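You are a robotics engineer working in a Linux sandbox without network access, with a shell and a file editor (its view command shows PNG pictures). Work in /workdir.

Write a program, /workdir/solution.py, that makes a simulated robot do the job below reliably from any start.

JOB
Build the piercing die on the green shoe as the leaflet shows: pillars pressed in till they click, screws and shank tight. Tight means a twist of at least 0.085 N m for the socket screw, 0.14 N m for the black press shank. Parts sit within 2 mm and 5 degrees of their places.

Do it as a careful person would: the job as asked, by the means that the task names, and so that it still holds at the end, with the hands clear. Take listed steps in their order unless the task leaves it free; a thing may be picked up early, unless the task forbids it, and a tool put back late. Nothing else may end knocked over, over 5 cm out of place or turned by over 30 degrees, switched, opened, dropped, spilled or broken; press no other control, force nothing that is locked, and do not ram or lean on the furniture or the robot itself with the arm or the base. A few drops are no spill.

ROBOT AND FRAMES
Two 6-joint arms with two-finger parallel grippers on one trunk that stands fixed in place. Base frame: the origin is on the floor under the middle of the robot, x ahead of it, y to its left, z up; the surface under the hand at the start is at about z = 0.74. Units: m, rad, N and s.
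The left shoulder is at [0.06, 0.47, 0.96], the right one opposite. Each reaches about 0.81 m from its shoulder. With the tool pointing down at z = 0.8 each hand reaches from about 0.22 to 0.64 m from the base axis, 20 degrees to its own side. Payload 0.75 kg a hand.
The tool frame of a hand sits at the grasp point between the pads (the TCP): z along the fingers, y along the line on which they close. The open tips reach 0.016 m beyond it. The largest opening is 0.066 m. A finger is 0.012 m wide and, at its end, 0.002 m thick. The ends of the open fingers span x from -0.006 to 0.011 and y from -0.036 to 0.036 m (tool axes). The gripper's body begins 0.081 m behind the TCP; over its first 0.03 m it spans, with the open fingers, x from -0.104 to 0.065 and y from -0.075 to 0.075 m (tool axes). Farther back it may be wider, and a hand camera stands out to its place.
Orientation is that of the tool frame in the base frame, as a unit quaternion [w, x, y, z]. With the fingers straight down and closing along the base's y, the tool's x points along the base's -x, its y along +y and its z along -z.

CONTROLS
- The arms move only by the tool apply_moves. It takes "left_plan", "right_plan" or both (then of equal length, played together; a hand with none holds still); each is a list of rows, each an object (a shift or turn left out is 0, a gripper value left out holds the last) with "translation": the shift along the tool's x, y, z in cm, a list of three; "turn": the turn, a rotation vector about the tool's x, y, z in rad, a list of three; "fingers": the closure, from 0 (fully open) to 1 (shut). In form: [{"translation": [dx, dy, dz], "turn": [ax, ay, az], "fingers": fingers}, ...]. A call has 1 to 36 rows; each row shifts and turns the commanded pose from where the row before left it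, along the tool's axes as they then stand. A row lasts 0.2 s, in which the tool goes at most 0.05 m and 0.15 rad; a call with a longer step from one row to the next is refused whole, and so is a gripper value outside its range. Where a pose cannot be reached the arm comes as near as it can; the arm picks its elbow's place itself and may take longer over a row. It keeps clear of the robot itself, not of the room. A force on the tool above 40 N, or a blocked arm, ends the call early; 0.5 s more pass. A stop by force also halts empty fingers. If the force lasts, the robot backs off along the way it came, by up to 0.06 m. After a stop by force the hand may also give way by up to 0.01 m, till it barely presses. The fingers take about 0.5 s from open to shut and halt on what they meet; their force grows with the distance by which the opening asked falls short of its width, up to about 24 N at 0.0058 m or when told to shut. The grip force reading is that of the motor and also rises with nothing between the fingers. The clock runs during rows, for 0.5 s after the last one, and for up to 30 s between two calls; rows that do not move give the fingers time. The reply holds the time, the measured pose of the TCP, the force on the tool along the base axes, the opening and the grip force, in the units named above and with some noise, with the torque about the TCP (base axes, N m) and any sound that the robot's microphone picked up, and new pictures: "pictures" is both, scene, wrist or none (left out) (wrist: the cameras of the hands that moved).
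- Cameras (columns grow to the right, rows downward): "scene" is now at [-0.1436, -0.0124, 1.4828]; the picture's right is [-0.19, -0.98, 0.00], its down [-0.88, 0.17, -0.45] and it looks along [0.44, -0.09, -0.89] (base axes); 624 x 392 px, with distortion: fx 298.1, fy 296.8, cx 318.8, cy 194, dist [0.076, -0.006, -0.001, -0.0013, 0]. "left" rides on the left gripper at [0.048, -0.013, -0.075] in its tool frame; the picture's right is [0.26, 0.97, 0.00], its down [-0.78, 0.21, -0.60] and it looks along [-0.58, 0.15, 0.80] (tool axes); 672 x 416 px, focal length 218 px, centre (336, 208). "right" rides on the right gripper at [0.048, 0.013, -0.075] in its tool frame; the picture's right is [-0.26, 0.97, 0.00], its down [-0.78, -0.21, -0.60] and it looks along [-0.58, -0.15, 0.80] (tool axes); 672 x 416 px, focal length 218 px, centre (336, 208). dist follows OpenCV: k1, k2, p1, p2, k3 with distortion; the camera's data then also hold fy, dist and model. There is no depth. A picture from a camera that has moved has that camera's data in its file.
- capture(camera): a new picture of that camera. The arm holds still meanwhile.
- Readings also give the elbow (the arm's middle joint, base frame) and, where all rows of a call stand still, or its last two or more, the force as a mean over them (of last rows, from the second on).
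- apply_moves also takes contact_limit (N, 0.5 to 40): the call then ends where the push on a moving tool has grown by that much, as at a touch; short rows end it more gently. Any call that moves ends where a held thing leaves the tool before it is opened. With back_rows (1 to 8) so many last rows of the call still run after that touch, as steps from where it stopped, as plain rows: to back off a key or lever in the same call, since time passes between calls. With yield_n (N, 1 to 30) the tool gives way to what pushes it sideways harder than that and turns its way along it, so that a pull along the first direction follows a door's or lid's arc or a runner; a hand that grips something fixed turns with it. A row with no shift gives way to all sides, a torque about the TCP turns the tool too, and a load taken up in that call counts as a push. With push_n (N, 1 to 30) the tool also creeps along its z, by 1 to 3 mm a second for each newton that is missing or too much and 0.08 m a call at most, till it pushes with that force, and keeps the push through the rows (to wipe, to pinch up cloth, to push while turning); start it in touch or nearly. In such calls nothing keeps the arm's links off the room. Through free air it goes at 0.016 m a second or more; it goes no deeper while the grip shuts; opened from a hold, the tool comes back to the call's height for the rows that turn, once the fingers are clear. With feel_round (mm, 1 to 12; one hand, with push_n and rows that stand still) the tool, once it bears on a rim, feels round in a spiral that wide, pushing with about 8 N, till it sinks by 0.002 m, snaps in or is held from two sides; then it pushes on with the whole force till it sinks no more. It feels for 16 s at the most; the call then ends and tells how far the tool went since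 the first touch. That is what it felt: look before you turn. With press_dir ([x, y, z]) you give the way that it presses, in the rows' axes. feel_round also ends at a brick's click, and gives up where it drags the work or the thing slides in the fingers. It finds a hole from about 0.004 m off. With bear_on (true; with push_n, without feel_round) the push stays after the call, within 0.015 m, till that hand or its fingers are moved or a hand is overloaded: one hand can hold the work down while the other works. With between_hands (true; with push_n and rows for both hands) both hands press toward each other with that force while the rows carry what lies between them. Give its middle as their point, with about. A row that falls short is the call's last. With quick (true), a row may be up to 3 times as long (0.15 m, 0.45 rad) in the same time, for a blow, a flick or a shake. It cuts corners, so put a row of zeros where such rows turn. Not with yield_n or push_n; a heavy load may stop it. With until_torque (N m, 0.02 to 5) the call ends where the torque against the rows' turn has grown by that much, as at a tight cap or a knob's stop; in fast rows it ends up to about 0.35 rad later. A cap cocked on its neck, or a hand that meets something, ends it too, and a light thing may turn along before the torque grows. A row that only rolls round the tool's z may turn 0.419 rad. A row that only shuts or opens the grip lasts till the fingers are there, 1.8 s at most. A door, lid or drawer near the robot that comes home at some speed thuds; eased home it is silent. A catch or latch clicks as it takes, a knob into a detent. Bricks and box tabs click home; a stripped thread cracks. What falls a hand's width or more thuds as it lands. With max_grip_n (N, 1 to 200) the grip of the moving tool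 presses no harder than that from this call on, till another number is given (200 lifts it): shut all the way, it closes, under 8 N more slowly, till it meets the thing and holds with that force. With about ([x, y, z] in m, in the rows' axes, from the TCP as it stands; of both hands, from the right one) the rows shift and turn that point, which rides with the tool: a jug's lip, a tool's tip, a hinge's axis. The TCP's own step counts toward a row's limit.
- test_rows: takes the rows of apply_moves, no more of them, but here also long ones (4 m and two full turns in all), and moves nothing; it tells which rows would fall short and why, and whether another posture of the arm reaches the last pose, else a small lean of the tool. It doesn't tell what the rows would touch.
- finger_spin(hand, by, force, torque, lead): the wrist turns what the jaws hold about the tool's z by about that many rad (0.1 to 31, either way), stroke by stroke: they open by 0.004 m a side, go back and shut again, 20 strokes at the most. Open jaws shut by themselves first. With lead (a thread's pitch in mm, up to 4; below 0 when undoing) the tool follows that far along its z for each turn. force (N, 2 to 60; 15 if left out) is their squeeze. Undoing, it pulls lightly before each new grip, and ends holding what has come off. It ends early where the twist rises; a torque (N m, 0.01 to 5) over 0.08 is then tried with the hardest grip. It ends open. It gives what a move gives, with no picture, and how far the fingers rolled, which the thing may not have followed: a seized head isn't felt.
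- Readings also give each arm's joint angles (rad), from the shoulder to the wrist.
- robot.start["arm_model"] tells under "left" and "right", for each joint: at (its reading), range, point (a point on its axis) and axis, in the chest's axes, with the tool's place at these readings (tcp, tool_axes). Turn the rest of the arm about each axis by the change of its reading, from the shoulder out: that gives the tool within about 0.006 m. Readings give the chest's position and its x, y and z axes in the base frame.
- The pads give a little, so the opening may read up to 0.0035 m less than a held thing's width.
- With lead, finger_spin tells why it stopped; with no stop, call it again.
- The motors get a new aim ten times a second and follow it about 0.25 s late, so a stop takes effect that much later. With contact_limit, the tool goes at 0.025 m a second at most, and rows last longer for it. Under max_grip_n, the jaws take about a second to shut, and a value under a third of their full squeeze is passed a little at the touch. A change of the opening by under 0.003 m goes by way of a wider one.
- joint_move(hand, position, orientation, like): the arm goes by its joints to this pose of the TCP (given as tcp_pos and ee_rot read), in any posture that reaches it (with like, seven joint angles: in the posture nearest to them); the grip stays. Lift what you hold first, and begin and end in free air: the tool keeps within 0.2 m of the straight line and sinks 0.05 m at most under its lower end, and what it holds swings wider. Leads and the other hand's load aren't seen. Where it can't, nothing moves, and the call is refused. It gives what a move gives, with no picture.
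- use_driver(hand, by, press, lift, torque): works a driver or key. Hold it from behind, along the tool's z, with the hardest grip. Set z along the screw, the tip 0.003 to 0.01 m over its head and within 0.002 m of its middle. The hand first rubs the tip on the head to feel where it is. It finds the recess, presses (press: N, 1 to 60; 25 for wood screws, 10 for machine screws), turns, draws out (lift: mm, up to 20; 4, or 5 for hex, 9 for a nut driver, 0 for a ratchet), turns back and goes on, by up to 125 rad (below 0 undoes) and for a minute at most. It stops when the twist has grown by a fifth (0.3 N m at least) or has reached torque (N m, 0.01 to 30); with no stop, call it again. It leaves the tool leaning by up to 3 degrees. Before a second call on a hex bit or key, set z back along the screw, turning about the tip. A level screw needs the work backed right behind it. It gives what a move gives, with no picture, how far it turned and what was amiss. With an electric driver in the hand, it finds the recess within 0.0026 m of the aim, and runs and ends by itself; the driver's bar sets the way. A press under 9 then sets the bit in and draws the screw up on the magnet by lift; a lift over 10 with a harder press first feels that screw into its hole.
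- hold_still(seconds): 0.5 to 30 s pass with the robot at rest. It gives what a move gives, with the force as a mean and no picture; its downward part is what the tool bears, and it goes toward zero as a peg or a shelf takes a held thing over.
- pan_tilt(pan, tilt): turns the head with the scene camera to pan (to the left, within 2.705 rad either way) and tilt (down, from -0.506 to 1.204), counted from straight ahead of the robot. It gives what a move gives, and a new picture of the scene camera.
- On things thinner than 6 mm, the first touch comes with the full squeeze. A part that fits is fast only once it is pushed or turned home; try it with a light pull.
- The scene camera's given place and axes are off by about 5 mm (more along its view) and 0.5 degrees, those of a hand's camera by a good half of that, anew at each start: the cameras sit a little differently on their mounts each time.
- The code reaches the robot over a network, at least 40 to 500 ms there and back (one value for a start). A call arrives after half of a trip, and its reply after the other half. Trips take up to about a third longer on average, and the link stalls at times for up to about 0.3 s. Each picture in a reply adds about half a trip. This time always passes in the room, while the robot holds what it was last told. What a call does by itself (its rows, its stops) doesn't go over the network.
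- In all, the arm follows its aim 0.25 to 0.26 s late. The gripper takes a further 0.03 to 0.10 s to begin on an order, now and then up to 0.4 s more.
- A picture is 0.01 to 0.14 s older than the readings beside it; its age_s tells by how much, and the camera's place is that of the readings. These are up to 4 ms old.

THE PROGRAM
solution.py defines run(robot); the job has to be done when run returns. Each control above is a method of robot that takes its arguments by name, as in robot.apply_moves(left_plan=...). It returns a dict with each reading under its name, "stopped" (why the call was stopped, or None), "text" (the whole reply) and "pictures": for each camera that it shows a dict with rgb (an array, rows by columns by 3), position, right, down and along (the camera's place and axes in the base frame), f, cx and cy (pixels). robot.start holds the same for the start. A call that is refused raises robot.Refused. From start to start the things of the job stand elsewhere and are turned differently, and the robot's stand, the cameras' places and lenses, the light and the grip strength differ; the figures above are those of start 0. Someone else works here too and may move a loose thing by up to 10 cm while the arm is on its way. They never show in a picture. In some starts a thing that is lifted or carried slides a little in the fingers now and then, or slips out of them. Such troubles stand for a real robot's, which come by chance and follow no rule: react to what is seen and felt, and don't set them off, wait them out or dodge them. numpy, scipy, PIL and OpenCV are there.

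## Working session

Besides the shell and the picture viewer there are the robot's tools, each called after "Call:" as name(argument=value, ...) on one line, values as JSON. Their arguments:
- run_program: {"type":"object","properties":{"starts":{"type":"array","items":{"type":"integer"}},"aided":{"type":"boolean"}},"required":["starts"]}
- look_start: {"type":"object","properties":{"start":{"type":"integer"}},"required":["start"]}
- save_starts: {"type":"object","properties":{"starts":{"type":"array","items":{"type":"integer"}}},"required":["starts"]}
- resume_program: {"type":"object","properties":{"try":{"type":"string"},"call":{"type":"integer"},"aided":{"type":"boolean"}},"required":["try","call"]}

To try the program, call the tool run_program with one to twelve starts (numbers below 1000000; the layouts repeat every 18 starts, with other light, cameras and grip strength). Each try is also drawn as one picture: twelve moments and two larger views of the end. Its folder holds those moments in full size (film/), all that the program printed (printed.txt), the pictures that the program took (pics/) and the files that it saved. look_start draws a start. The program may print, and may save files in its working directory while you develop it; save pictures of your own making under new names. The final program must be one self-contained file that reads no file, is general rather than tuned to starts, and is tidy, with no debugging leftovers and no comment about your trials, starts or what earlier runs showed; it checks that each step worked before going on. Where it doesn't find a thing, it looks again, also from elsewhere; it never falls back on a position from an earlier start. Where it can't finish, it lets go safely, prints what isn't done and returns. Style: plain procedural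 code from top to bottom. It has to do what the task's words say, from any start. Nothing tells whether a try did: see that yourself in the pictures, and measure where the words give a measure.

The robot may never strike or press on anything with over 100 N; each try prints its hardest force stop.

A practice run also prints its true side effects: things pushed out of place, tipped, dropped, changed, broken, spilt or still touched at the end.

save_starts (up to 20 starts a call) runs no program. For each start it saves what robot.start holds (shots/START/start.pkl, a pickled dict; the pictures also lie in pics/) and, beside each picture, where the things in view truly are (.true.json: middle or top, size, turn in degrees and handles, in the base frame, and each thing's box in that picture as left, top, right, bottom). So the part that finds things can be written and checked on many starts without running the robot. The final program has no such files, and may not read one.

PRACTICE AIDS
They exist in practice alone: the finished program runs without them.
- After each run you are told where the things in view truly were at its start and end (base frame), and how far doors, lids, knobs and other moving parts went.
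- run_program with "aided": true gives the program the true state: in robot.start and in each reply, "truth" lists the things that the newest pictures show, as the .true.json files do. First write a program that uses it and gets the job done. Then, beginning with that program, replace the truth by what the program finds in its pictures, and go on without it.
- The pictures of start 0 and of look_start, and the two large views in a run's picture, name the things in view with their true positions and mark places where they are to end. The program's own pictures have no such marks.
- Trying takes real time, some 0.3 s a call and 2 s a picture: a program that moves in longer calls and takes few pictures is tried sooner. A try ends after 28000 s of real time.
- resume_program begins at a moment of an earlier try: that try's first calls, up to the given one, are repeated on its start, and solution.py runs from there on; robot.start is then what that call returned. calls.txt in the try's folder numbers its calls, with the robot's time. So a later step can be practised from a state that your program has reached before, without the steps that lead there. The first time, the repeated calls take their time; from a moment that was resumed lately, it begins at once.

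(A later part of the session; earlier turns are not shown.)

Call:
run_program(starts=[90,91,93,94,96,97,99,100,101,104,105,107], aided=true)

```text
start 90: the program ran to its end; ended at 2189 s after 755 calls; force stops 0; side effects: pd shoe was pushed out of place; pd carrier is still touched; picture: runs/035_start90/film.png
truly, at the start (base frame, m): bright die plate middle [0.31, 0.206, 0.765], turned -78.0 degrees; black stripper plate middle [0.408, 0.226, 0.765], turned -78.0 degrees; red die spring middle [0.262, 0.067, 0.763], turned 1.0 degrees; red die spring middle [0.317, -0.069, 0.763], turned 70.0 degrees; piercing punch middle [0.526, 0.295, 0.777], turned -108.0 degrees; piercing punch middle [0.515, 0.26, 0.777], turned -108.0 degrees; piercing punch middle [0.504, 0.226, 0.777], turned -108.0 degrees; piercing punch middle [0.493, 0.192, 0.777], turned -108.0 degrees; grey punch plate middle [0.261, -0.299, 0.765], turned -79.0 degrees; blue pressure plate middle [0.349, -0.282, 0.765], turned -79.0 degrees; guide pillar middle [0.557, 0.39, 0.819], turned -108.0 degrees; socket screw middle [0.489, -0.151, 0.757], turned 145.0 degrees; guide pillar middle [0.54, 0.337, 0.819], turned -108.0 degrees; black press shank middle [0.553, -0.076, 0.765], turned 129.0 degrees; plate rest middle [0.359, 0.216, 0.75], turned -78.0 degrees; drilled block middle [0.526, 0.295, 0.76], turned -108.0 degrees
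truly, at the end (base frame, m): bright die plate middle [0.353, 0.001, 0.767], turned -93.0 degrees; black stripper plate middle [0.353, 0.001, 0.778], turned -93.0 degrees; red die spring middle [0.357, 0.084, 0.789], turned 5.0 degrees; red die spring middle [0.349, -0.082, 0.789], turned 69.0 degrees; piercing punch middle [0.526, 0.294, 0.777], turned -108.0 degrees; piercing punch middle [0.515, 0.26, 0.777], turned -108.0 degrees; piercing punch middle [0.504, 0.226, 0.777], turned -108.0 degrees; piercing punch middle [0.493, 0.192, 0.777], turned -108.0 degrees; grey punch plate middle [0.347, 0.001, 0.9], turned 88.0 degrees; blue pressure plate middle [0.349, -0.282, 0.765], turned -79.0 degrees; guide pillar middle [0.357, 0.084, 0.8], turned -153.0 degrees; guide pillar middle [0.349, -0.082, 0.8], turned 173.0 degrees; socket screw middle [0.377, 0.057, 0.772], turned 69.0 degrees; black press shank middle [0.553, -0.076, 0.765], turned 129.0 degrees; green die shoe middle [0.353, 0.001, 0.762], turned -93.0 degrees; plate rest middle [0.359, 0.216, 0.75], turned -78.0 degrees

start 91: the program ran to its end; ended at 2346 s after 814 calls; force stops 0; side effects: none; picture: runs/035_start91/film.png
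truly, at the start (base frame, m): bright die plate middle [0.311, 0.238, 0.765], turned -71.0 degrees; black stripper plate middle [0.406, 0.271, 0.765], turned -71.0 degrees; red die spring middle [0.612, 0.039, 0.763], turned 58.0 degrees; red die spring middle [0.319, 0.11, 0.763], turned 152.0 degrees; piercing punch middle [0.569, 0.27, 0.777], turned -75.0 degrees; piercing punch middle [0.578, 0.236, 0.777], turned -75.0 degrees; piercing punch middle [0.587, 0.201, 0.777], turned -75.0 degrees; piercing punch middle [0.597, 0.166, 0.777], turned -75.0 degrees; grey punch plate middle [0.316, -0.304, 0.765], turned -78.0 degrees; blue pressure plate middle [0.404, -0.285, 0.765], turned -78.0 degrees; guide pillar middle [0.543, 0.367, 0.819], turned -75.0 degrees; socket screw middle [0.328, -0.07, 0.757], turned -177.0 degrees; guide pillar middle [0.557, 0.314, 0.819], turned -75.0 degrees; socket screw middle [0.47, 0.152, 0.757], turned 99.0 degrees; black press shank middle [0.298, -0.16, 0.765], turned -83.0 degrees; drilled block middle [0.569, 0.27, 0.76], turned -75.0 degrees
truly, at the end (base frame, m): bright die plate middle [0.477, 0.006, 0.767], turned -95.0 degrees; black stripper plate middle [0.477, 0.006, 0.778], turned -95.0 degrees; red die spring middle [0.47, -0.076, 0.789], turned 83.0 degrees; red die spring middle [0.484, 0.088, 0.789], turned 151.0 degrees; piercing punch middle [0.478, 0.023, 0.805], turned -112.0 degrees; piercing punch middle [0.475, -0.01, 0.805], turned -109.0 degrees; piercing punch middle [0.48, 0.055, 0.805], turned 2.0 degrees; grey punch plate middle [0.477, 0.006, 0.817], turned -95.0 degrees; blue pressure plate middle [0.477, 0.006, 0.837], turned -95.0 degrees; guide pillar middle [0.47, -0.077, 0.8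], turned -94.0 degrees; guide pillar middle [0.484, 0.089, 0.8], turned -112.0 degrees; socket screw middle [0.503, 0.061, 0.772], turned 57.0 degrees; black press shank middle [0.477, 0.006, 0.858], turned -125.0 degrees; plate rest middle [0.36, -0.295, 0.75], turned -78.0 degrees; plate rest middle [0.359, 0.254, 0.75], turned -71.0 degrees; orange hex key middle [0.603, -0.315, 0.809], turned -76.0 degrees

start 93: the program ran to its end; ended at 2159 s after 858 calls; force stops 0; side effects: none; picture: runs/035_start93/film.png
truly, at the start (base frame, m): bright die plate middle [0.276, 0.278, 0.765], turned -80.0 degrees; black stripper plate middle [0.374, 0.296, 0.765], turned -80.0 degrees; red die spring middle [0.34, 0.143, 0.763], turned 127.0 degrees; red die spring middle [0.253, 0.06, 0.763], turned -180.0 degrees; piercing punch middle [0.543, 0.322, 0.777], turned -100.0 degrees; piercing punch middle [0.537, 0.286, 0.777], turned -100.0 degrees; piercing punch middle [0.531, 0.251, 0.777], turned -100.0 degrees; piercing punch middle [0.524, 0.215, 0.777], turned -100.0 degrees; grey punch plate middle [0.29, -0.242, 0.765], turned -95.0 degrees; blue pressure plate middle [0.38, -0.25, 0.765], turned -95.0 degrees; guide pillar middle [0.561, 0.42, 0.819], turned -100.0 degrees; socket screw middle [0.525, -0.016, 0.757], turned -34.0 degrees; guide pillar middle [0.551, 0.366, 0.819], turned -100.0 degrees; black press shank middle [0.463, -0.24, 0.765], turned 149.0 degrees; plate rest middle [0.325, 0.287, 0.75], turned -80.0 degrees; drilled block middle [0.543, 0.322, 0.76], turned -100.0 degrees
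truly, at the end (base frame, m): bright die plate middle [0.43, 0.041, 0.767], turned -92.0 degrees; black stripper plate middle [0.43, 0.042, 0.778], turned -92.0 degrees; red die spring middle [0.433, 0.124, 0.789], turned 124.0 degrees; red die spring middle [0.426, -0.041, 0.789], turned 40.0 degrees; piercing punch middle [0.43, 0.058, 0.805], turned -134.0 degrees; piercing punch middle [0.431, 0.09, 0.805], turned -152.0 degrees; grey punch plate middle [0.43, 0.042, 0.817], turned -92.0 degrees; blue pressure plate middle [0.43, 0.042, 0.837], turned -92.0 degrees; guide pillar middle [0.433, 0.125, 0.8], turned -149.0 degrees; socket screw middle [0.406, -0.014, 0.772], turned -62.0 degrees; guide pillar middle [0.426, -0.041, 0.8], turned 173.0 degrees; black press shank middle [0.43, 0.042, 0.858], turned -151.0 degrees; plate rest middle [0.325, 0.287, 0.75], turned -80.0 degrees; plate rest middle [0.335, -0.246, 0.75], turned -95.0 degrees; orange hex key middle [0.526, -0.307, 0.809], turned -93.0 degrees; drilled block middle [0.544, 0.322, 0.76], turned -100.0 degrees

start 94: the program ran to its end; ended at 726 s after 243 calls; force stops 14, the hardest at 40 N; side effects: pd shoe was pushed out of place; pd die is still touched; picture: runs/035_start94/film.png
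truly, at the start (base frame, m): bright die plate middle [0.38, 0.147, 0.765], turned -75.0 degrees; black stripper plate middle [0.476, 0.173, 0.765], turned -75.0 degrees; red die spring middle [0.378, -0.079, 0.763], turned -77.0 degrees; red die spring middle [0.39, -0.245, 0.763], turned -40.0 degrees; grey punch plate middle [0.35, -0.383, 0.765], turned -92.0 degrees; blue pressure plate middle [0.44, -0.386, 0.765], turned -92.0 degrees; guide pillar middle [0.601, 0.267, 0.819], turned -90.0 degrees; socket screw middle [0.319, -0.254, 0.757], turned 70.0 degrees; guide pillar middle [0.601, 0.212, 0.819], turned -90.0 degrees; socket screw middle [0.505, -0.324, 0.757], turned 81.0 degrees; black press shank middle [0.514, -0.432, 0.765], turned -96.0 degrees; steel wire length middle [0.406, 0.805, 0.766], turned -90.0 degrees; wire rest middle [0.406, 0.805, 0.753], turned -90.0 degrees; knurled thumb nut middle [0.474, 0.855, 0.747], turned -90.0 degrees; green die shoe middle [0.499, -0.1, 0.762], turned -90.0 degrees; plate rest middle [0.395, -0.384, 0.75], turned -92.0 degrees
truly, at the end (base frame, m): bright die plate middle [0.536, -0.536, 0.764], turned 90.0 degrees; black stripper plate middle [0.477, 0.173, 0.765], turned -75.0 degrees; red die spring middle [0.343, -0.559, 0.763], turned -148.0 degrees; red die spring middle [0.39, -0.245, 0.763], turned -40.0 degrees; piercing punch middle [0.602, 0.167, 0.777], turned -90.0 degrees; piercing punch middle [0.602, 0.095, 0.777], turned -90.0 degrees; piercing punch middle [0.602, 0.059, 0.777], turned -90.0 degrees; grey punch plate middle [0.35, -0.383, 0.765], turned -92.0 degrees; blue pressure plate middle [0.44, -0.386, 0.765], turned -92.0 degrees; guide pillar middle [0.601, 0.267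, 0.819], turned -90.0 degrees; guide pillar middle [0.601, 0.212, 0.819], turned -90.0 degrees; socket screw middle [0.505, -0.324, 0.757], turned 81.0 degrees; black press shank middle [0.514, -0.432, 0.765], turned -96.0 degrees; orange hex key middle [0.564, -0.439, 0.809], turned -91.0 degrees; drilled block middle [0.564, -0.361, 0.771], turned -90.0 degrees; plate rest middle [0.395, -0.384, 0.75], turned -92.0 degrees

start 96: the program ran to its end; ended at 2419 s after 971 calls; force stops 0; side effects: none; picture: runs/035_start96/film.png
truly, at the start (base frame, m): bright die plate middle [0.26, 0.158, 0.765], turned -68.0 degrees; black stripper plate middle [0.353, 0.195, 0.765], turned -68.0 degrees; red die spring middle [0.445, 0.101, 0.763], turned -57.0 degrees; red die spring middle [0.331, 0.052, 0.763], turned -162.0 degrees; piercing punch middle [0.513, 0.266, 0.777], turned -75.0 degrees; piercing punch middle [0.522, 0.231, 0.777], turned -75.0 degrees; piercing punch middle [0.531, 0.196, 0.777], turned -75.0 degrees; piercing punch middle [0.54, 0.161, 0.777], turned -75.0 degrees; grey punch plate middle [0.322, -0.304, 0.765], turned -82.0 degrees; blue pressure plate middle [0.412, -0.291, 0.765], turned -82.0 degrees; guide pillar middle [0.488, 0.362, 0.819], turned -75.0 degrees; socket screw middle [0.488, 0.114, 0.757], turned 93.0 degrees; guide pillar middle [0.501, 0.309, 0.819], turned -75.0 degrees; socket screw middle [0.479, -0.202, 0.757], turned -79.0 degrees; black press shank middle [0.221, -0.28, 0.765], turned 11.0 degrees; green die shoe middle [0.449, -0.05, 0.762], turned -90.0 degrees
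truly, at the end (base frame, m): bright die plate middle [0.431, -0.039, 0.767], turned 88.0 degrees; black stripper plate middle [0.431, -0.039, 0.778], turned -92.0 degrees; red die spring middle [0.433, 0.044, 0.789], turned -122.0 degrees; red die spring middle [0.428, -0.122, 0.789], turned 72.0 degrees; piercing punch middle [0.432, 0.011, 0.805], turned -127.0 degrees; piercing punch middle [0.431, -0.022, 0.805], turned -107.0 degrees; piercing punch middle [0.43, -0.055, 0.805], turned -104.0 degrees; piercing punch middle [0.429, -0.088, 0.805], turned -144.0 degrees; grey punch plate middle [0.43, -0.039, 0.817], turned 88.0 degrees; blue pressure plate middle [0.43, -0.039, 0.837], turned -92.0 degrees; guide pillar middle [0.433, 0.044, 0.8], turned -115.0 degrees; guide pillar middle [0.428, -0.122, 0.8], turned -177.0 degrees; socket screw middle [0.408, -0.095, 0.772], turned -65.0 degrees; black press shank middle [0.43, -0.039, 0.858], turned -21.0 degrees; orange hex key middle [0.506, -0.409, 0.809], turned -88.0 degrees; plate rest middle [0.367, -0.298, 0.75], turned -82.0 degrees

start 97: the program ran to its end; ended at 3591 s after 1137 calls; force stops 6, the hardest at 40 N; side effects: none; picture: runs/035_start97/film.png
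truly, at the start (base frame, m): bright die plate middle [0.286, 0.296, 0.765], turned -94.0 degrees; black stripper plate middle [0.385, 0.289, 0.765], turned -94.0 degrees; red die spring middle [0.215, 0.253, 0.763], turned 137.0 degrees; red die spring middle [0.282, 0.091, 0.763], turned -173.0 degrees; piercing punch middle [0.5, 0.286, 0.777], turned -97.0 degrees; piercing punch middle [0.496, 0.25, 0.777], turned -97.0 degrees; piercing punch middle [0.492, 0.214, 0.777], turned -97.0 degrees; piercing punch middle [0.488, 0.179, 0.777], turned -97.0 degrees; grey punch plate middle [0.246, -0.229, 0.765], turned -75.0 degrees; blue pressure plate middle [0.333, -0.205, 0.765], turned -75.0 degrees; guide pillar middle [0.512, 0.385, 0.819], turned -97.0 degrees; guide pillar middle [0.506, 0.331, 0.819], turned -97.0 degrees; socket screw middle [0.455, -0.078, 0.757], turned -104.0 degrees; black press shank middle [0.483, -0.025, 0.765], turned 31.0 degrees; green die shoe middle [0.399, 0.05, 0.762], turned -90.0 degrees; drilled block middle [0.5, 0.286, 0.76], turned -97.0 degrees
truly, at the end (base frame, m): bright die plate middle [0.381, 0.034, 0.767], turned -95.0 degrees; black stripper plate middle [0.38, 0.035, 0.778], turned -95.0 degrees; red die spring middle [0.373, -0.048, 0.789], turned -153.0 degrees; red die spring middle [0.388, 0.117, 0.789], turned -166.0 degrees; piercing punch middle [0.382, 0.051, 0.805], turned -132.0 degrees; piercing punch middle [0.385, 0.084, 0.805], turned -152.0 degrees; piercing punch middle [0.379, 0.018, 0.805], turned -128.0 degrees; piercing punch middle [0.376, -0.015, 0.81], turned -123.0 degrees; grey punch plate middle [0.38, 0.034, 0.817], turned -95.0 degrees; blue pressure plate middle [0.381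, 0.035, 0.84], turned -95.0 degrees; guide pillar middle [0.373, -0.048, 0.8], turned -118.0 degrees; socket screw middle [0.355, -0.02, 0.772], turned -85.0 degrees; guide pillar middle [0.388, 0.117, 0.8], turned -132.0 degrees; black press shank middle [0.571, -0.043, 0.753], turned -115.0 degrees; orange hex key middle [0.439, -0.344, 0.809], turned -93.0 degrees; plate rest middle [0.335, 0.292, 0.75], turned -94.0 degrees

start 99: the program ran to its end; ended at 1341 s after 440 calls; force stops 3, the hardest at 40 N; side effects: pd shoe was pushed out of place; pd stripper is still touched; picture: runs/035_start99/film.png
truly, at the start (base frame, m): bright die plate middle [0.338, 0.198, 0.765], turned -67.0 degrees; black stripper plate middle [0.43, 0.238, 0.765], turned -67.0 degrees; red die spring middle [0.351, -0.049, 0.763], turned -158.0 degrees; red die spring middle [0.609, -0.055, 0.763], turned 70.0 degrees; piercing punch middle [0.579, 0.248, 0.777], turned -107.0 degrees; piercing punch middle [0.568, 0.213, 0.777], turned -107.0 degrees; piercing punch middle [0.558, 0.179, 0.777], turned -107.0 degrees; piercing punch middle [0.547, 0.145, 0.777], turned -107.0 degrees; grey punch plate middle [0.329, -0.282, 0.765], turned -87.0 degrees; blue pressure plate middle [0.419, -0.278, 0.765], turned -87.0 degrees; guide pillar middle [0.609, 0.343, 0.819], turned -107.0 degrees; socket screw middle [0.41, -0.025, 0.757], turned -109.0 degrees; guide pillar middle [0.592, 0.291, 0.819], turned -107.0 degrees; socket screw middle [0.352, -0.16, 0.757], turned -103.0 degrees; black press shank middle [0.521, -0.188, 0.765], turned 173.0 degrees; green die shoe middle [0.499, 0.0, 0.762], turned -90.0 degrees
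truly, at the end (base frame, m): bright die plate middle [0.346, 0.003, 0.767], turned -90.0 degrees; black stripper plate middle [0.39, 0.005, 0.805], turned -91.0 degrees; red die spring middle [0.434, -0.459, 0.763], turned 149.0 degrees; red die spring middle [0.609, -0.055, 0.763], turned 70.0 degrees; piercing punch middle [0.579, 0.248, 0.777], turned -107.0 degrees; piercing punch middle [0.568, 0.213, 0.777], turned -107.0 degrees; piercing punch middle [0.558, 0.179, 0.777], turned -107.0 degrees; piercing punch middle [0.547, 0.145, 0.777], turned -107.0 degrees; grey punch plate middle [0.329, -0.282, 0.765], turned -87.0 degrees; blue pressure plate middle [0.419, -0.278, 0.765], turned -87.0 degrees; guide pillar middle [0.609, 0.343, 0.819], turned -107.0 degrees; socket screw middle [0.346, -0.459, 0.757], turned -45.0 degrees; guide pillar middle [0.592, 0.291, 0.819], turned -107.0 degrees; socket screw middle [0.352, -0.16, 0.757], turned -103.0 degrees; black press shank middle [0.521, -0.188, 0.765], turned 173.0 degrees; green die shoe middle [0.346, 0.003, 0.762], turned -91.0 degrees

start 100: the program ran to its end; ended at 3015 s after 949 calls; force stops 6, the hardest at 40 N; side effects: none; picture: runs/035_start100/film.png
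truly, at the start (base frame, m): bright die plate middle [0.415, 0.258, 0.765], turned -103.0 degrees; black stripper plate middle [0.512, 0.236, 0.765], turned -103.0 degrees; red die spring middle [0.396, -0.044, 0.763], turned -73.0 degrees; red die spring middle [0.411, -0.096, 0.763], turned -118.0 degrees; piercing punch middle [0.609, 0.285, 0.777], turned -95.0 degrees; piercing punch middle [0.606, 0.249, 0.777], turned -95.0 degrees; piercing punch middle [0.603, 0.213, 0.777], turned -95.0 degrees; piercing punch middle [0.6, 0.177, 0.777], turned -95.0 degrees; grey punch plate middle [0.436, -0.242, 0.765], turned -96.0 degrees; blue pressure plate middle [0.526, -0.252, 0.765], turned -96.0 degrees; guide pillar middle [0.618, 0.384, 0.819], turned -95.0 degrees; guide pillar middle [0.614, 0.329, 0.819], turned -95.0 degrees; socket screw middle [0.436, 0.041, 0.757], turned 143.0 degrees; black press shank middle [0.348, -0.316, 0.765], turned 151.0 degrees; plate rest middle [0.463, 0.247, 0.75], turned -103.0 degrees; plate rest middle [0.481, -0.247, 0.75], turned -96.0 degrees
truly, at the end (base frame, m): bright die plate middle [0.531, 0.001, 0.767], turned -87.0 degrees; black stripper plate middle [0.531, 0.001, 0.778], turned -87.0 degrees; red die spring middle [0.534, -0.082, 0.789], turned 6.0 degrees; red die spring middle [0.527, 0.084, 0.789], turned -6.0 degrees; grey punch plate middle [0.503, -0.014, 0.813], turned -66.0 degrees; blue pressure plate middle [0.526, -0.252, 0.765], turned -96.0 degrees; guide pillar middle [0.535, -0.082, 0.8], turned -116.0 degrees; guide pillar middle [0.528, 0.084, 0.8], turned -129.0 degrees; black press shank middle [0.348, -0.316, 0.765], turned 151.0 degrees; plate rest middle [0.463, 0.247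, 0.75], turned -103.0 degrees; plate rest middle [0.481, -0.247, 0.75], turned -96.0 degrees; orange hex key middle [0.648, -0.354, 0.809], turned -90.0 degrees

start 101: the program ran to its end; ended at 1512 s after 558 calls; force stops 0; side effects: pd shoe was pushed out of place; picture: runs/035_start101/film.png
truly, at the start (base frame, m): bright die plate middle [0.309, 0.183, 0.765], turned -71.0 degrees; black stripper plate middle [0.404, 0.216, 0.765], turned -71.0 degrees; red die spring middle [0.544, -0.05, 0.763], turned -177.0 degrees; red die spring middle [0.59, -0.105, 0.763], turned 155.0 degrees; piercing punch middle [0.518, 0.222, 0.777], turned -84.0 degrees; piercing punch middle [0.521, 0.187, 0.777], turned -84.0 degrees; piercing punch middle [0.525, 0.151, 0.777], turned -84.0 degrees; grey punch plate middle [0.278, -0.342, 0.765], turned -88.0 degrees; blue pressure plate middle [0.368, -0.34, 0.765], turned -88.0 degrees; guide pillar middle [0.508, 0.322, 0.819], turned -84.0 degrees; guide pillar middle [0.513, 0.267, 0.819], turned -84.0 degrees; socket screw middle [0.537, -0.123, 0.757], turned -104.0 degrees; black press shank middle [0.223, -0.294, 0.765], turned 59.0 degrees; green die shoe middle [0.449, -0.05, 0.762], turned -90.0 degrees; plate rest middle [0.356, 0.2, 0.75], turned -71.0 degrees; orange hex key middle [0.477, -0.357, 0.809], turned -119.0 degrees
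truly, at the end (base frame, m): bright die plate middle [0.346, -0.039, 0.767], turned -93.0 degrees; black stripper plate middle [0.346, -0.04, 0.778], turned -93.0 degrees; red die spring middle [0.35, 0.044, 0.789], turned -143.0 degrees; red die spring middle [0.342, -0.123, 0.789], turned 94.0 degrees; piercing punch middle [0.518, 0.222, 0.777], turned -84.0 degrees; piercing punch middle [0.525, 0.151, 0.777], turned -84.0 degrees; piercing punch middle [0.528, 0.115, 0.777], turned -84.0 degrees; grey punch plate middle [0.347, -0.098, 0.804], turned -32.0 degrees; blue pressure plate middle [0.368, -0.34, 0.765], turned -88.0 degrees; guide pillar middle [0.35, 0.044, 0.8], turned -127.0 degrees; socket screw middle [0.322, -0.095, 0.772], turned -68.0 degrees; guide pillar middle [0.342, -0.122, 0.8], turned 172.0 degrees; black press shank middle [0.223, -0.294, 0.765], turned 59.0 degrees; orange hex key middle [0.477, -0.357, 0.809], turned -119.0 degrees; plate rest middle [0.323, -0.341, 0.75], turned -88.0 degrees; plate rest middle [0.356, 0.2, 0.75], turned -71.0 degrees

start 104: the program ran to its end; ended at 3201 s after 1090 calls; force stops 7, the hardest at 40 N; side effects: none; picture: runs/035_start104/film.png
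truly, at the start (base frame, m): bright die plate middle [0.31, 0.217, 0.765], turned -101.0 degrees; black stripper plate middle [0.408, 0.197, 0.765], turned -101.0 degrees; red die spring middle [0.362, -0.116, 0.763], turned -90.0 degrees; red die spring middle [0.408, -0.001, 0.763], turned -38.0 degrees; piercing punch middle [0.501, 0.24, 0.777], turned -93.0 degrees; piercing punch middle [0.499, 0.204, 0.777], turned -93.0 degrees; piercing punch middle [0.497, 0.168, 0.777], turned -93.0 degrees; piercing punch middle [0.495, 0.132, 0.777], turned -93.0 degrees; grey punch plate middle [0.378, -0.303, 0.765], turned -86.0 degrees; blue pressure plate middle [0.468, -0.297, 0.765], turned -86.0 degrees; guide pillar middle [0.507, 0.34, 0.819], turned -93.0 degrees; socket screw middle [0.295, 0.008, 0.757], turned -142.0 degrees; guide pillar middle [0.504, 0.285, 0.819], turned -93.0 degrees; socket screw middle [0.406, -0.161, 0.757], turned 159.0 degrees; black press shank middle [0.304, -0.233, 0.765], turned 40.0 degrees; plate rest middle [0.359, 0.207, 0.75], turned -101.0 degrees
truly, at the end (base frame, m): bright die plate middle [0.476, -0.042, 0.767], turned -92.0 degrees; black stripper plate middle [0.476, -0.042, 0.778], turned -92.0 degrees; red die spring middle [0.473, -0.124, 0.789], turned -87.0 degrees; red die spring middle [0.479, 0.041, 0.789], turned 29.0 degrees; piercing punch middle [0.477, 0.007, 0.805], turned -148.0 degrees; piercing punch middle [0.476, -0.025, 0.805], turned -125.0 degrees; piercing punch middle [0.475, -0.058, 0.805], turned -97.0 degrees; piercing punch middle [0.474, -0.09, 0.805], turned -83.0 degrees; grey punch plate middle [0.476, -0.042, 0.817], turned -92.0 degrees; blue pressure plate middle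 [0.537, -0.051, 0.758], turned -92.0 degrees; guide pillar middle [0.479, 0.041, 0.8], turned -135.0 degrees; guide pillar middle [0.474, -0.125, 0.8], turned 154.0 degrees; socket screw middle [0.453, -0.098, 0.772], turned 152.0 degrees; black press shank middle [0.304, -0.233, 0.765], turned 40.0 degrees; orange hex key middle [0.552, -0.393, 0.809], turned -91.0 degrees; plate rest middle [0.423, -0.3, 0.75], turned -86.0 degrees

start 105: the program ran to its end; ended at 894 s after 295 calls; force stops 0; side effects: pd shoe was pushed out of place; picture: runs/035_start105/film.png
truly, at the start (base frame, m): bright die plate middle [0.33, 0.194, 0.765], turned -83.0 degrees; black stripper plate middle [0.429, 0.206, 0.765], turned -83.0 degrees; red die spring middle [0.283, -0.171, 0.763], turned -148.0 degrees; red die spring middle [0.578, -0.087, 0.763], turned -169.0 degrees; piercing punch middle [0.528, 0.221, 0.777], turned -105.0 degrees; piercing punch middle [0.519, 0.186, 0.777], turned -105.0 degrees; piercing punch middle [0.51, 0.151, 0.777], turned -105.0 degrees; grey punch plate middle [0.291, -0.357, 0.765], turned -71.0 degrees; blue pressure plate middle [0.376, -0.328, 0.765], turned -71.0 degrees; guide pillar middle [0.563, 0.352, 0.819], turned -105.0 degrees; guide pillar middle [0.549, 0.299, 0.819], turned -105.0 degrees; socket screw middle [0.6, -0.166, 0.757], turned 79.0 degrees; black press shank middle [0.556, -0.43, 0.765], turned -47.0 degrees; steel wire length middle [0.356, 0.855, 0.766], turned -90.0 degrees; green die shoe middle [0.449, -0.05, 0.762], turned -90.0 degrees; wire rest middle [0.356, 0.855, 0.753], turned -90.0 degrees
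truly, at the end (base frame, m): bright die plate middle [0.349, -0.036, 0.767], turned -91.0 degrees; black stripper plate middle [0.429, 0.208, 0.765], turned -83.0 degrees; red die spring middle [0.413, -0.51, 0.763], turned 152.0 degrees; red die spring middle [0.578, -0.087, 0.763], turned -169.0 degrees; piercing punch middle [0.537, 0.255, 0.777], turned -105.0 degrees; piercing punch middle [0.528, 0.221, 0.777], turned -105.0 degrees; piercing punch middle [0.519, 0.186, 0.777], turned -105.0 degrees; piercing punch middle [0.51, 0.151, 0.777], turned -105.0 degrees; grey punch plate middle [0.291, -0.357, 0.765], turned -71.0 degrees; blue pressure plate middle [0.376, -0.328, 0.765], turned -71.0 degrees; guide pillar middle [0.563, 0.352, 0.819], turned -105.0 degrees; socket screw middle [0.24, -0.01, 0.757], turned -103.0 degrees; guide pillar middle [0.549, 0.299, 0.819], turned -105.0 degrees; black press shank middle [0.556, -0.43, 0.765], turned -47.0 degrees; plate rest middle [0.379, 0.2, 0.75], turned -83.0 degrees; drilled block middle [0.537, 0.255, 0.76], turned -105.0 degrees

start 107: the program ran to its end; ended at 3037 s after 1171 calls; force stops 8, the hardest at 40 N; side effects: none; picture: runs/035_start107/film.png
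truly, at the start (base frame, m): bright die plate middle [0.28, 0.141, 0.765], turned -68.0 degrees; black stripper plate middle [0.372, 0.179, 0.765], turned -68.0 degrees; red die spring middle [0.233, -0.309, 0.763], turned -171.0 degrees; red die spring middle [0.542, 0.034, 0.763], turned -15.0 degrees; piercing punch middle [0.503, 0.199, 0.777], turned -104.0 degrees; piercing punch middle [0.494, 0.164, 0.777], turned -104.0 degrees; piercing punch middle [0.485, 0.129, 0.777], turned -104.0 degrees; piercing punch middle [0.476, 0.094, 0.777], turned -104.0 degrees; grey punch plate middle [0.322, -0.285, 0.765], turned -93.0 degrees; blue pressure plate middle [0.412, -0.29, 0.765], turned -93.0 degrees; guide pillar middle [0.527, 0.296, 0.819], turned -104.0 degrees; socket screw middle [0.61, -0.087, 0.757], turned 164.0 degrees; guide pillar middle [0.514, 0.243, 0.819], turned -104.0 degrees; socket screw middle [0.252, -0.185, 0.757], turned 62.0 degrees; black press shank middle [0.562, -0.257, 0.765], turned -136.0 degrees; green die shoe middle [0.449, -0.05, 0.762], turned -90.0 degrees
truly, at the end (base frame, m): bright die plate middle [0.428, -0.044, 0.767], turned 91.0 degrees; black stripper plate middle [0.428, -0.044, 0.778], turned 91.0 degrees; red die spring middle [0.426, 0.038, 0.789], turned 12.0 degrees; red die spring middle [0.43, -0.127, 0.789], turned -78.0 degrees; grey punch plate middle [0.428, -0.044, 0.817], turned -89.0 degrees; blue pressure plate middle [0.428, -0.044, 0.837], turned -88.0 degrees; guide pillar middle [0.426, 0.039, 0.8], turned -136.0 degrees; socket screw middle [0.409, -0.102, 0.772], turned -121.0 degrees; guide pillar middle [0.43, -0.127, 0.8], turned 150.0 degrees; black press shank middle [0.428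, -0.044, 0.858], turned -102.0 degrees; orange hex key middle [0.499, -0.384, 0.809], turned -95.0 degrees; plate rest middle [0.367, -0.287, 0.75], turned -93.0 degrees; drilled block middle [0.505, -0.306, 0.771], turned -95.0 degrees; plate rest middle [0.326, 0.16, 0.75], turned -68.0 degrees
```

```bash
cd /workdir && cat > ev.sh <<'E'
for s in "$@"; do echo == $s; grep -E "DROP|found|not seen|no hand|did not|no longer|not go|lost|STATE end|Stopped|Not done|too far|not come|not get|is not seen|blocked|Error|built|too long|pop" runs/$s/out.txt | sed 's/true-belief/tb/' | cut -c1-135 | uniq; done
E
bash ev.sh 035_start{90,91,93,94,96,97}
```

```text
== 035_start90
  71  312     found spring 1 [261.  65. 763.] tilt 0 tb [ 4.  -0.3 -0.5] z[0.74, 0.786] tilt 0 yaw -5.0
 150  510    DROP die plate 0.20
 183  646    found die plate [309. 204. 765.] tilt 0 tb [ 4.5  0.2 -0.1] z[0.76, 0.771] tilt 0 yaw -78.0
 223  801    found die plate [312. 204. 766.] tilt 0 tb [ 3.7 -0.5 -0.5] z[0.76, 0.771] tilt 0 yaw -78.0
 257  872    DROP stripper 0.80
 291 1014    found stripper [410.  58. 759.] tilt 31 tb [ 5.   0.1 -0. ] z[0.74, 0.778] tilt 31 yaw -92.0
 610 1761    DROP punch plate 0.48
 643 1898    found punch plate [ 293. -243.  770.] tilt 12 tb [ 6.6 -0.3  0.2] z[0.758, 0.782] tilt 15 yaw -83.0
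punch plate does not go in
    if r['time_s']-S.get('t_step',r['time_s'])>S.get('cap',420) or r['time_s']>3600: raise SystemExit('step too long')
SystemExit: step too long
== 035_start91
 107  360    DROP die plate 0.72
 140  499    found die plate [366.  72. 767.] tilt 0 tb [ 2.7 -0.1 -0.1] z[0.762, 0.773] tilt 0 yaw -87.0
 172  589    DROP stripper 0.34
 205  726    found stripper [408. 255. 765.] tilt 0 tb [ 2.8 -0.   0.3] z[0.76, 0.77] tilt 0 yaw -73.0
 498 1409    DROP punch plate 0.82
 531 1551    found punch plate [ 422. -134.  746.] tilt 1 tb [ 4.6 -1.4 -0.9] z[0.74, 0.75] tilt 180 yaw 27.0
 675 1924    DROP blue plate 0.35
 706 2057    found blue plate [ 405. -285.  765.] tilt 3 tb [ 4.7 -0.5  0.1] z[0.76, 0.77] tilt 0 yaw -81.0
 789 2261  == STATE end
The die is built.
== 035_start93
 102  298    DROP die plate 0.33
 135  421    found die plate [297. 263. 766.] tilt 1 tb [-12.    1.6  -0.8] z[0.76, 0.771] tilt 0 yaw -80.0
 166  484    DROP stripper 0.77
 199  611    found stripper [417.  96. 759.] tilt 32 tb [-11.7   0.8   0.5] z[0.74, 0.778] tilt 31 yaw -85.0
 515 1276    DROP punch plate 0.73
 548 1405    found punch plate [ 330. -127.  746.] tilt 0 tb [-11.8   1.4  -1. ] z[0.74, 0.75] tilt 180 yaw 176.0
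 698 1747    DROP blue plate 0.73
 731 1874    found blue plate [418. -80. 751.] tilt 3 tb [-11.2   1.7  -1.1] z[0.74, 0.76] tilt 3 yaw -99.0
 832 2082  == STATE end
The die is built.
== 035_start94
  86  297    DROP die plate 0.69
 120  437    found die plate [408.  23. 765.] tilt 16 tb [-3.3 -3.2 -0.1] z[0.74, 0.791] tilt 16 yaw 25.0
the way of the right arm is blocked
die plate does not go in
    if r['time_s']-S.get('t_step',r['time_s'])>S.get('cap',420) or r['time_s']>3600: raise SystemExit('step too long')
SystemExit: step too long
== 035_start96
 104  301    DROP die plate 0.87
 138  429    found die plate [340. -17. 779.] tilt 25 tb [ 8.1 -2.  -0.4] z[0.762, 0.796] tilt 26 yaw 65.0
 171  516    DROP stripper 0.28
 204  639    found stripper [349. 174. 765.] tilt 0 tb [ 8.4 -2.1  0. ] z[0.76, 0.77] tilt 0 yaw -59.0
spring 1 is no longer where it was
 583 1448    found spring 1 [420. 366. 763.] tilt 0 tb [ 8.8 -2.1  0.3] z[0.74, 0.786] tilt 0 yaw -52.0
 650 1591    DROP punch plate 0.58
 683 1715    found punch plate [ 349. -193.  810.] tilt 34 tb [ 7.4 -2.7 -1.2] z[0.75, 0.868] tilt 34 yaw -88.0
 836 2056    DROP blue plate 0.27
 869 2178    found blue plate [ 404. -290.  765.] tilt 3 tb [ 8.  -2.5 -0. ] z[0.76, 0.77] tilt 0 yaw -82.0
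 943 2342  == STATE end
The die is built.
== 035_start97
  78  270    DROP die plate 0.54
 111  402    found die plate [331. 204. 772.] tilt 11 tb [-4.  -1.7 -0.8] z[0.76, 0.783] tilt 12 yaw -96.0
 150  566    found die plate [350. 196. 773.] tilt 5 tb [-4.5 -2.2 -0. ] z[0.762, 0.784] tilt 5 yaw -92.0
 191  655    DROP stripper 0.98
 225  791    found stripper [364.  44. 782.] tilt 4 tb [-4.3 -2.4 -0.4] z[0.773, 0.791] tilt 4 yaw -91.0
 560 1537    DROP punch plate 0.58
 593 1670    found punch plate [ 315. -129.  776.] tilt 2 tb [-5.5 -2.3 -0.8] z[0.77, 0.78] tilt 0 yaw -80.0
 732 2020    DROP blue plate 0.73
 765 2155    found blue plate [464. -51. 745.] tilt 0 tb [-5.6 -2.8 -0.1] z[0.74, 0.75] tilt 180 yaw -114.0
the way of the right arm is blocked
shank is no longer where it was
 921 2592    found shank [576. -40. 752.] tilt 90 tb [-4.6 -3.3  1. ] z[0.736, 0.769] tilt 90 yaw -115.0
no hand can get at shank
 949 2721    found shank [576. -40. 752.] tilt 90 tb [-4.7 -3.3  1.1] z[0.736, 0.769] tilt 90 yaw -115.0
no hand can get at shank
 977 2854    found shank [576. -40. 752.] tilt 90 tb [-4.7 -3.4  0.6] z[0.736, 0.769] tilt 90 yaw -115.0
no hand can get at shank
1005 2987    found shank [576. -40. 752.] tilt 90 tb [-5.  -3.2  1.2] z[0.736, 0.769] tilt 90 yaw -115.0
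no hand can get at shank
1033 3120    found shank [576. -40. 752.] tilt 90 tb [-4.7 -3.   0.6] z[0.736, 0.769] tilt 90 yaw -115.0
no hand can get at shank
1061 3250    found shank [576. -40. 752.] tilt 90 tb [-5.  -3.5  1. ] z[0.736, 0.769] tilt 90 yaw -115.0
no hand can get at shank
1089 3383    found shank [576. -40. 752.] tilt 90 tb [-4.7 -3.1  0.6] z[0.736, 0.769] tilt 90 yaw -115.0
no hand can get at shank
1117 3514    found shank [575. -40. 753.] tilt 90 tb [-4.5 -2.7  0.4] z[0.736, 0.769] tilt 90 yaw -115.0
no hand can get at shank
Stopped: shank could not be put in its place. Not done: shank.
1117 3514  == STATE end
```

```bash
cd /workdir && bash ev.sh 035_start{99,100,101,104,105,107}
```

```text
== 035_start99
 106  340    DROP die plate 0.99
 140  480    found die plate [385.  14. 767.] tilt 0 tb [-1.1 -1.5 -0.5] z[0.762, 0.773] tilt 0 yaw -66.0
 186  587    DROP stripper 0.64
 219  724    found stripper [423. 124. 755.] tilt 9 tb [-0.8 -1.4  1. ] z[0.74, 0.772] tilt 9 yaw -79.0
stripper did not come between the fingers
 324 1051    found stripper [366.  -4. 779.] tilt 1 tb [-1.4 -1.8  0.6] z[0.773, 0.786] tilt 1 yaw -87.0
    if r['time_s']-S.get('t_step',r['time_s'])>S.get('cap',420) or r['time_s']>3600: raise SystemExit('step too long')
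SystemExit: step too long
== 035_start100
 146  422    DROP die plate 0.84
 180  557    found die plate [380.  34. 767.] tilt 0 tb [0.1 3.3 0.1] z[0.762, 0.773] tilt 0 yaw -94.0
die plate does not come free
 238  752    found die plate [381.  31. 767.] tilt 0 tb [-0.5  3.3  0.1] z[0.762, 0.773] tilt 0 yaw -94.0
die plate does not come free
 293  931    found die plate [380.  29. 767.] tilt 0 tb [ 0.2  3.1 -0.3] z[0.762, 0.773] tilt 0 yaw -94.0
 334 1012    DROP stripper 0.56
 368 1144    found stripper [483. 148. 756.] tilt 10 tb [-0.8  3.9  0.5] z[0.74, 0.774] tilt 10 yaw -100.0
 663 1810    DROP punch plate 0.21
 696 1938    found punch plate [ 436. -247.  765.] tilt 0 tb [ 1.4  3.2 -0.3] z[0.76, 0.77] tilt 0 yaw -97.0
 754 2129    found punch plate [727.  45. 761.] tilt 32 tb [-400.4  -56.3   55. ] z[0.761, 0.871] tilt 33 yaw -73.0
no hand can get at punch plate
 782 2262    found punch plate [ 746. -142.  761.] tilt 38 tb [-419.   130.8   55.2] z[0.761, 0.871] tilt 33 yaw -73.0
no hand can get at punch plate
 810 2396    found punch plate [ 509. -249.  756.] tilt 52 tb [-182.3  238.4   60.5] z[0.761, 0.871] tilt 33 yaw -73.0
no hand can get at punch plate
 838 2526    found punch plate [731.  57. 748.] tilt 33 tb [-403.7  -68.1   68.1] z[0.761, 0.871] tilt 33 yaw -73.0
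no hand can get at punch plate
not seen: punch plate
 894 2786    found punch plate [728. -40. 760.] tilt 44 tb [-400.6   29.1   56.4] z[0.761, 0.871] tilt 33 yaw -73.0
no hand can get at punch plate
 922 2917    found punch plate [ 742. -144.  751.] tilt 37 tb [-414.6  133.2   65. ] z[0.761, 0.871] tilt 33 yaw -73.0
no hand can get at punch plate
Stopped: punch plate could not be put in its place. Not done: punch plate, punch, punch, punch, punch, blue plate, shank.
 922 2917  == STATE end
== 035_start101
  64  220    DROP die plate 0.95
  98  351    found die plate [373. -31. 779.] tilt 10 tb [-4.7  0.   0.2] z[0.762, 0.795] tilt 10 yaw -82.0
 135  442    DROP stripper 0.64
 168  570    found stripper [413.  84. 758.] tilt 32 tb [-6.1 -1.   0.8] z[0.74, 0.778] tilt 31 yaw -79.0
 496 1256    DROP punch plate 0.94
not seen: punch plate
    look_for(name, places, lost - 1)
    if again>1: raise SystemExit('lost for good')
SystemExit: lost for good
== 035_start104
 146  409    DROP die plate 0.84
 180  538    found die plate [365.   2. 767.] tilt 1 tb [-6.  -0.5 -0.1] z[0.762, 0.773] tilt 0 yaw -97.0
 215  622    DROP stripper 0.93
 249  751    found stripper [364. -27. 777.] tilt 0 tb [-6.1 -0.9  0.8] z[0.773, 0.783] tilt 0 yaw -93.0
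 554 1386    DROP punch plate 0.99
 588 1515    found punch plate [462. -40. 745.] tilt 0 tb [-5.9 -2.  -0.1] z[0.74, 0.75] tilt 0 yaw -92.0
punch plate does not come free
 648 1709    found punch plate [461. -43. 745.] tilt 0 tb [-6.8 -2.  -0.2] z[0.74, 0.75] tilt 0 yaw -92.0
the way of the right arm is blocked
 838 2096    DROP blue plate 0.97
 872 2223    found blue plate [416. -46. 756.] tilt 37 tb [-6.5 -1.9 -0.2] z[0.74, 0.773] tilt 144 yaw -92.0
no hand can get at blue plate
 900 2351    found blue plate [417. -45. 756.] tilt 37 tb [-6.8 -2.5  0.3] z[0.74, 0.773] tilt 144 yaw -92.0
no hand can get at blue plate
 928 2478    found blue plate [417. -46. 756.] tilt 36 tb [-6.9 -1.7 -0.2] z[0.74, 0.773] tilt 144 yaw -92.0
no hand can get at blue plate
 956 2606    found blue plate [416. -46. 756.] tilt 37 tb [-6.2 -2.   0.1] z[0.74, 0.773] tilt 144 yaw -92.0
no hand can get at blue plate
 984 2733    found blue plate [416. -46. 756.] tilt 37 tb [-6.3 -1.5 -0.1] z[0.74, 0.773] tilt 144 yaw -92.0
no hand can get at blue plate
1012 2862    found blue plate [416. -46. 756.] tilt 37 tb [-6.4 -2.1  0.1] z[0.74, 0.773] tilt 144 yaw -92.0
no hand can get at blue plate
1040 2988    found blue plate [416. -47. 756.] tilt 36 tb [-6.2 -1.2  0. ] z[0.74, 0.773] tilt 144 yaw -92.0
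no hand can get at blue plate
1068 3116    found blue plate [416. -46. 756.] tilt 37 tb [-6.5 -1.9 -0. ] z[0.74, 0.773] tilt 144 yaw -92.0
no hand can get at blue plate
Stopped: blue plate could not be put in its place. Not done: blue plate, shank.
1068 3116  == STATE end
== 035_start105
  83  262    DROP die plate 0.45
 116  388    found die plate [356. 129. 767.] tilt 2 tb [-4.3  2.4 -0.5] z[0.759, 0.773] tilt 1 yaw -82.0
 145  465    DROP stripper 0.68
 179  595    found stripper [413.  53. 759.] tilt 32 tb [-3.   2.9  0.2] z[0.74, 0.778] tilt 31 yaw -92.0
stripper does not go in
    if r['time_s']-S.get('t_step',r['time_s'])>S.get('cap',420) or r['time_s']>3600: raise SystemExit('step too long')
SystemExit: step too long
== 035_start107
  63  222    DROP die plate 0.65
  97  351    found die plate [325.  59. 768.] tilt 1 tb [ 0.1 -3.4 -0.8] z[0.762, 0.773] tilt 0 yaw 13.0
die plate did not come between the fingers
 138  512    found die plate [325.  60. 768.] tilt 1 tb [-0.4 -3.7 -1.4] z[0.762, 0.773] tilt 0 yaw 13.0
die plate did not come between the fingers
 179  658    found die plate [326.  59. 768.] tilt 0 tb [-0.6 -2.6 -1.4] z[0.762, 0.773] tilt 0 yaw 13.0
 212  727    DROP stripper 0.66
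 245  855    found stripper [384.  64. 767.] tilt 18 tb [-0.4 -3.3  0.3] z[0.741, 0.794] tilt 18 yaw -78.0
 664 1745    DROP punch plate 0.80
 697 1874    found punch plate [ 463. -102.  751.] tilt 3 tb [-0.6 -4.9 -0.6] z[0.74, 0.76] tilt 177 yaw -70.0
the way of the right arm is blocked
 932 2399    DROP blue plate 0.93
 966 2529    found blue plate [455. -64. 744.] tilt 1 tb [-1.9 -4.6  0.6] z[0.74, 0.75] tilt 0 yaw -93.0
blue plate does not come free
1025 2728    found blue plate [449. -67. 745.] tilt 0 tb [-1.7 -3.9  0.4] z[0.74, 0.75] tilt 0 yaw -94.0
the way of the right arm is blocked
1146 2962  == STATE end
The die is built.
```

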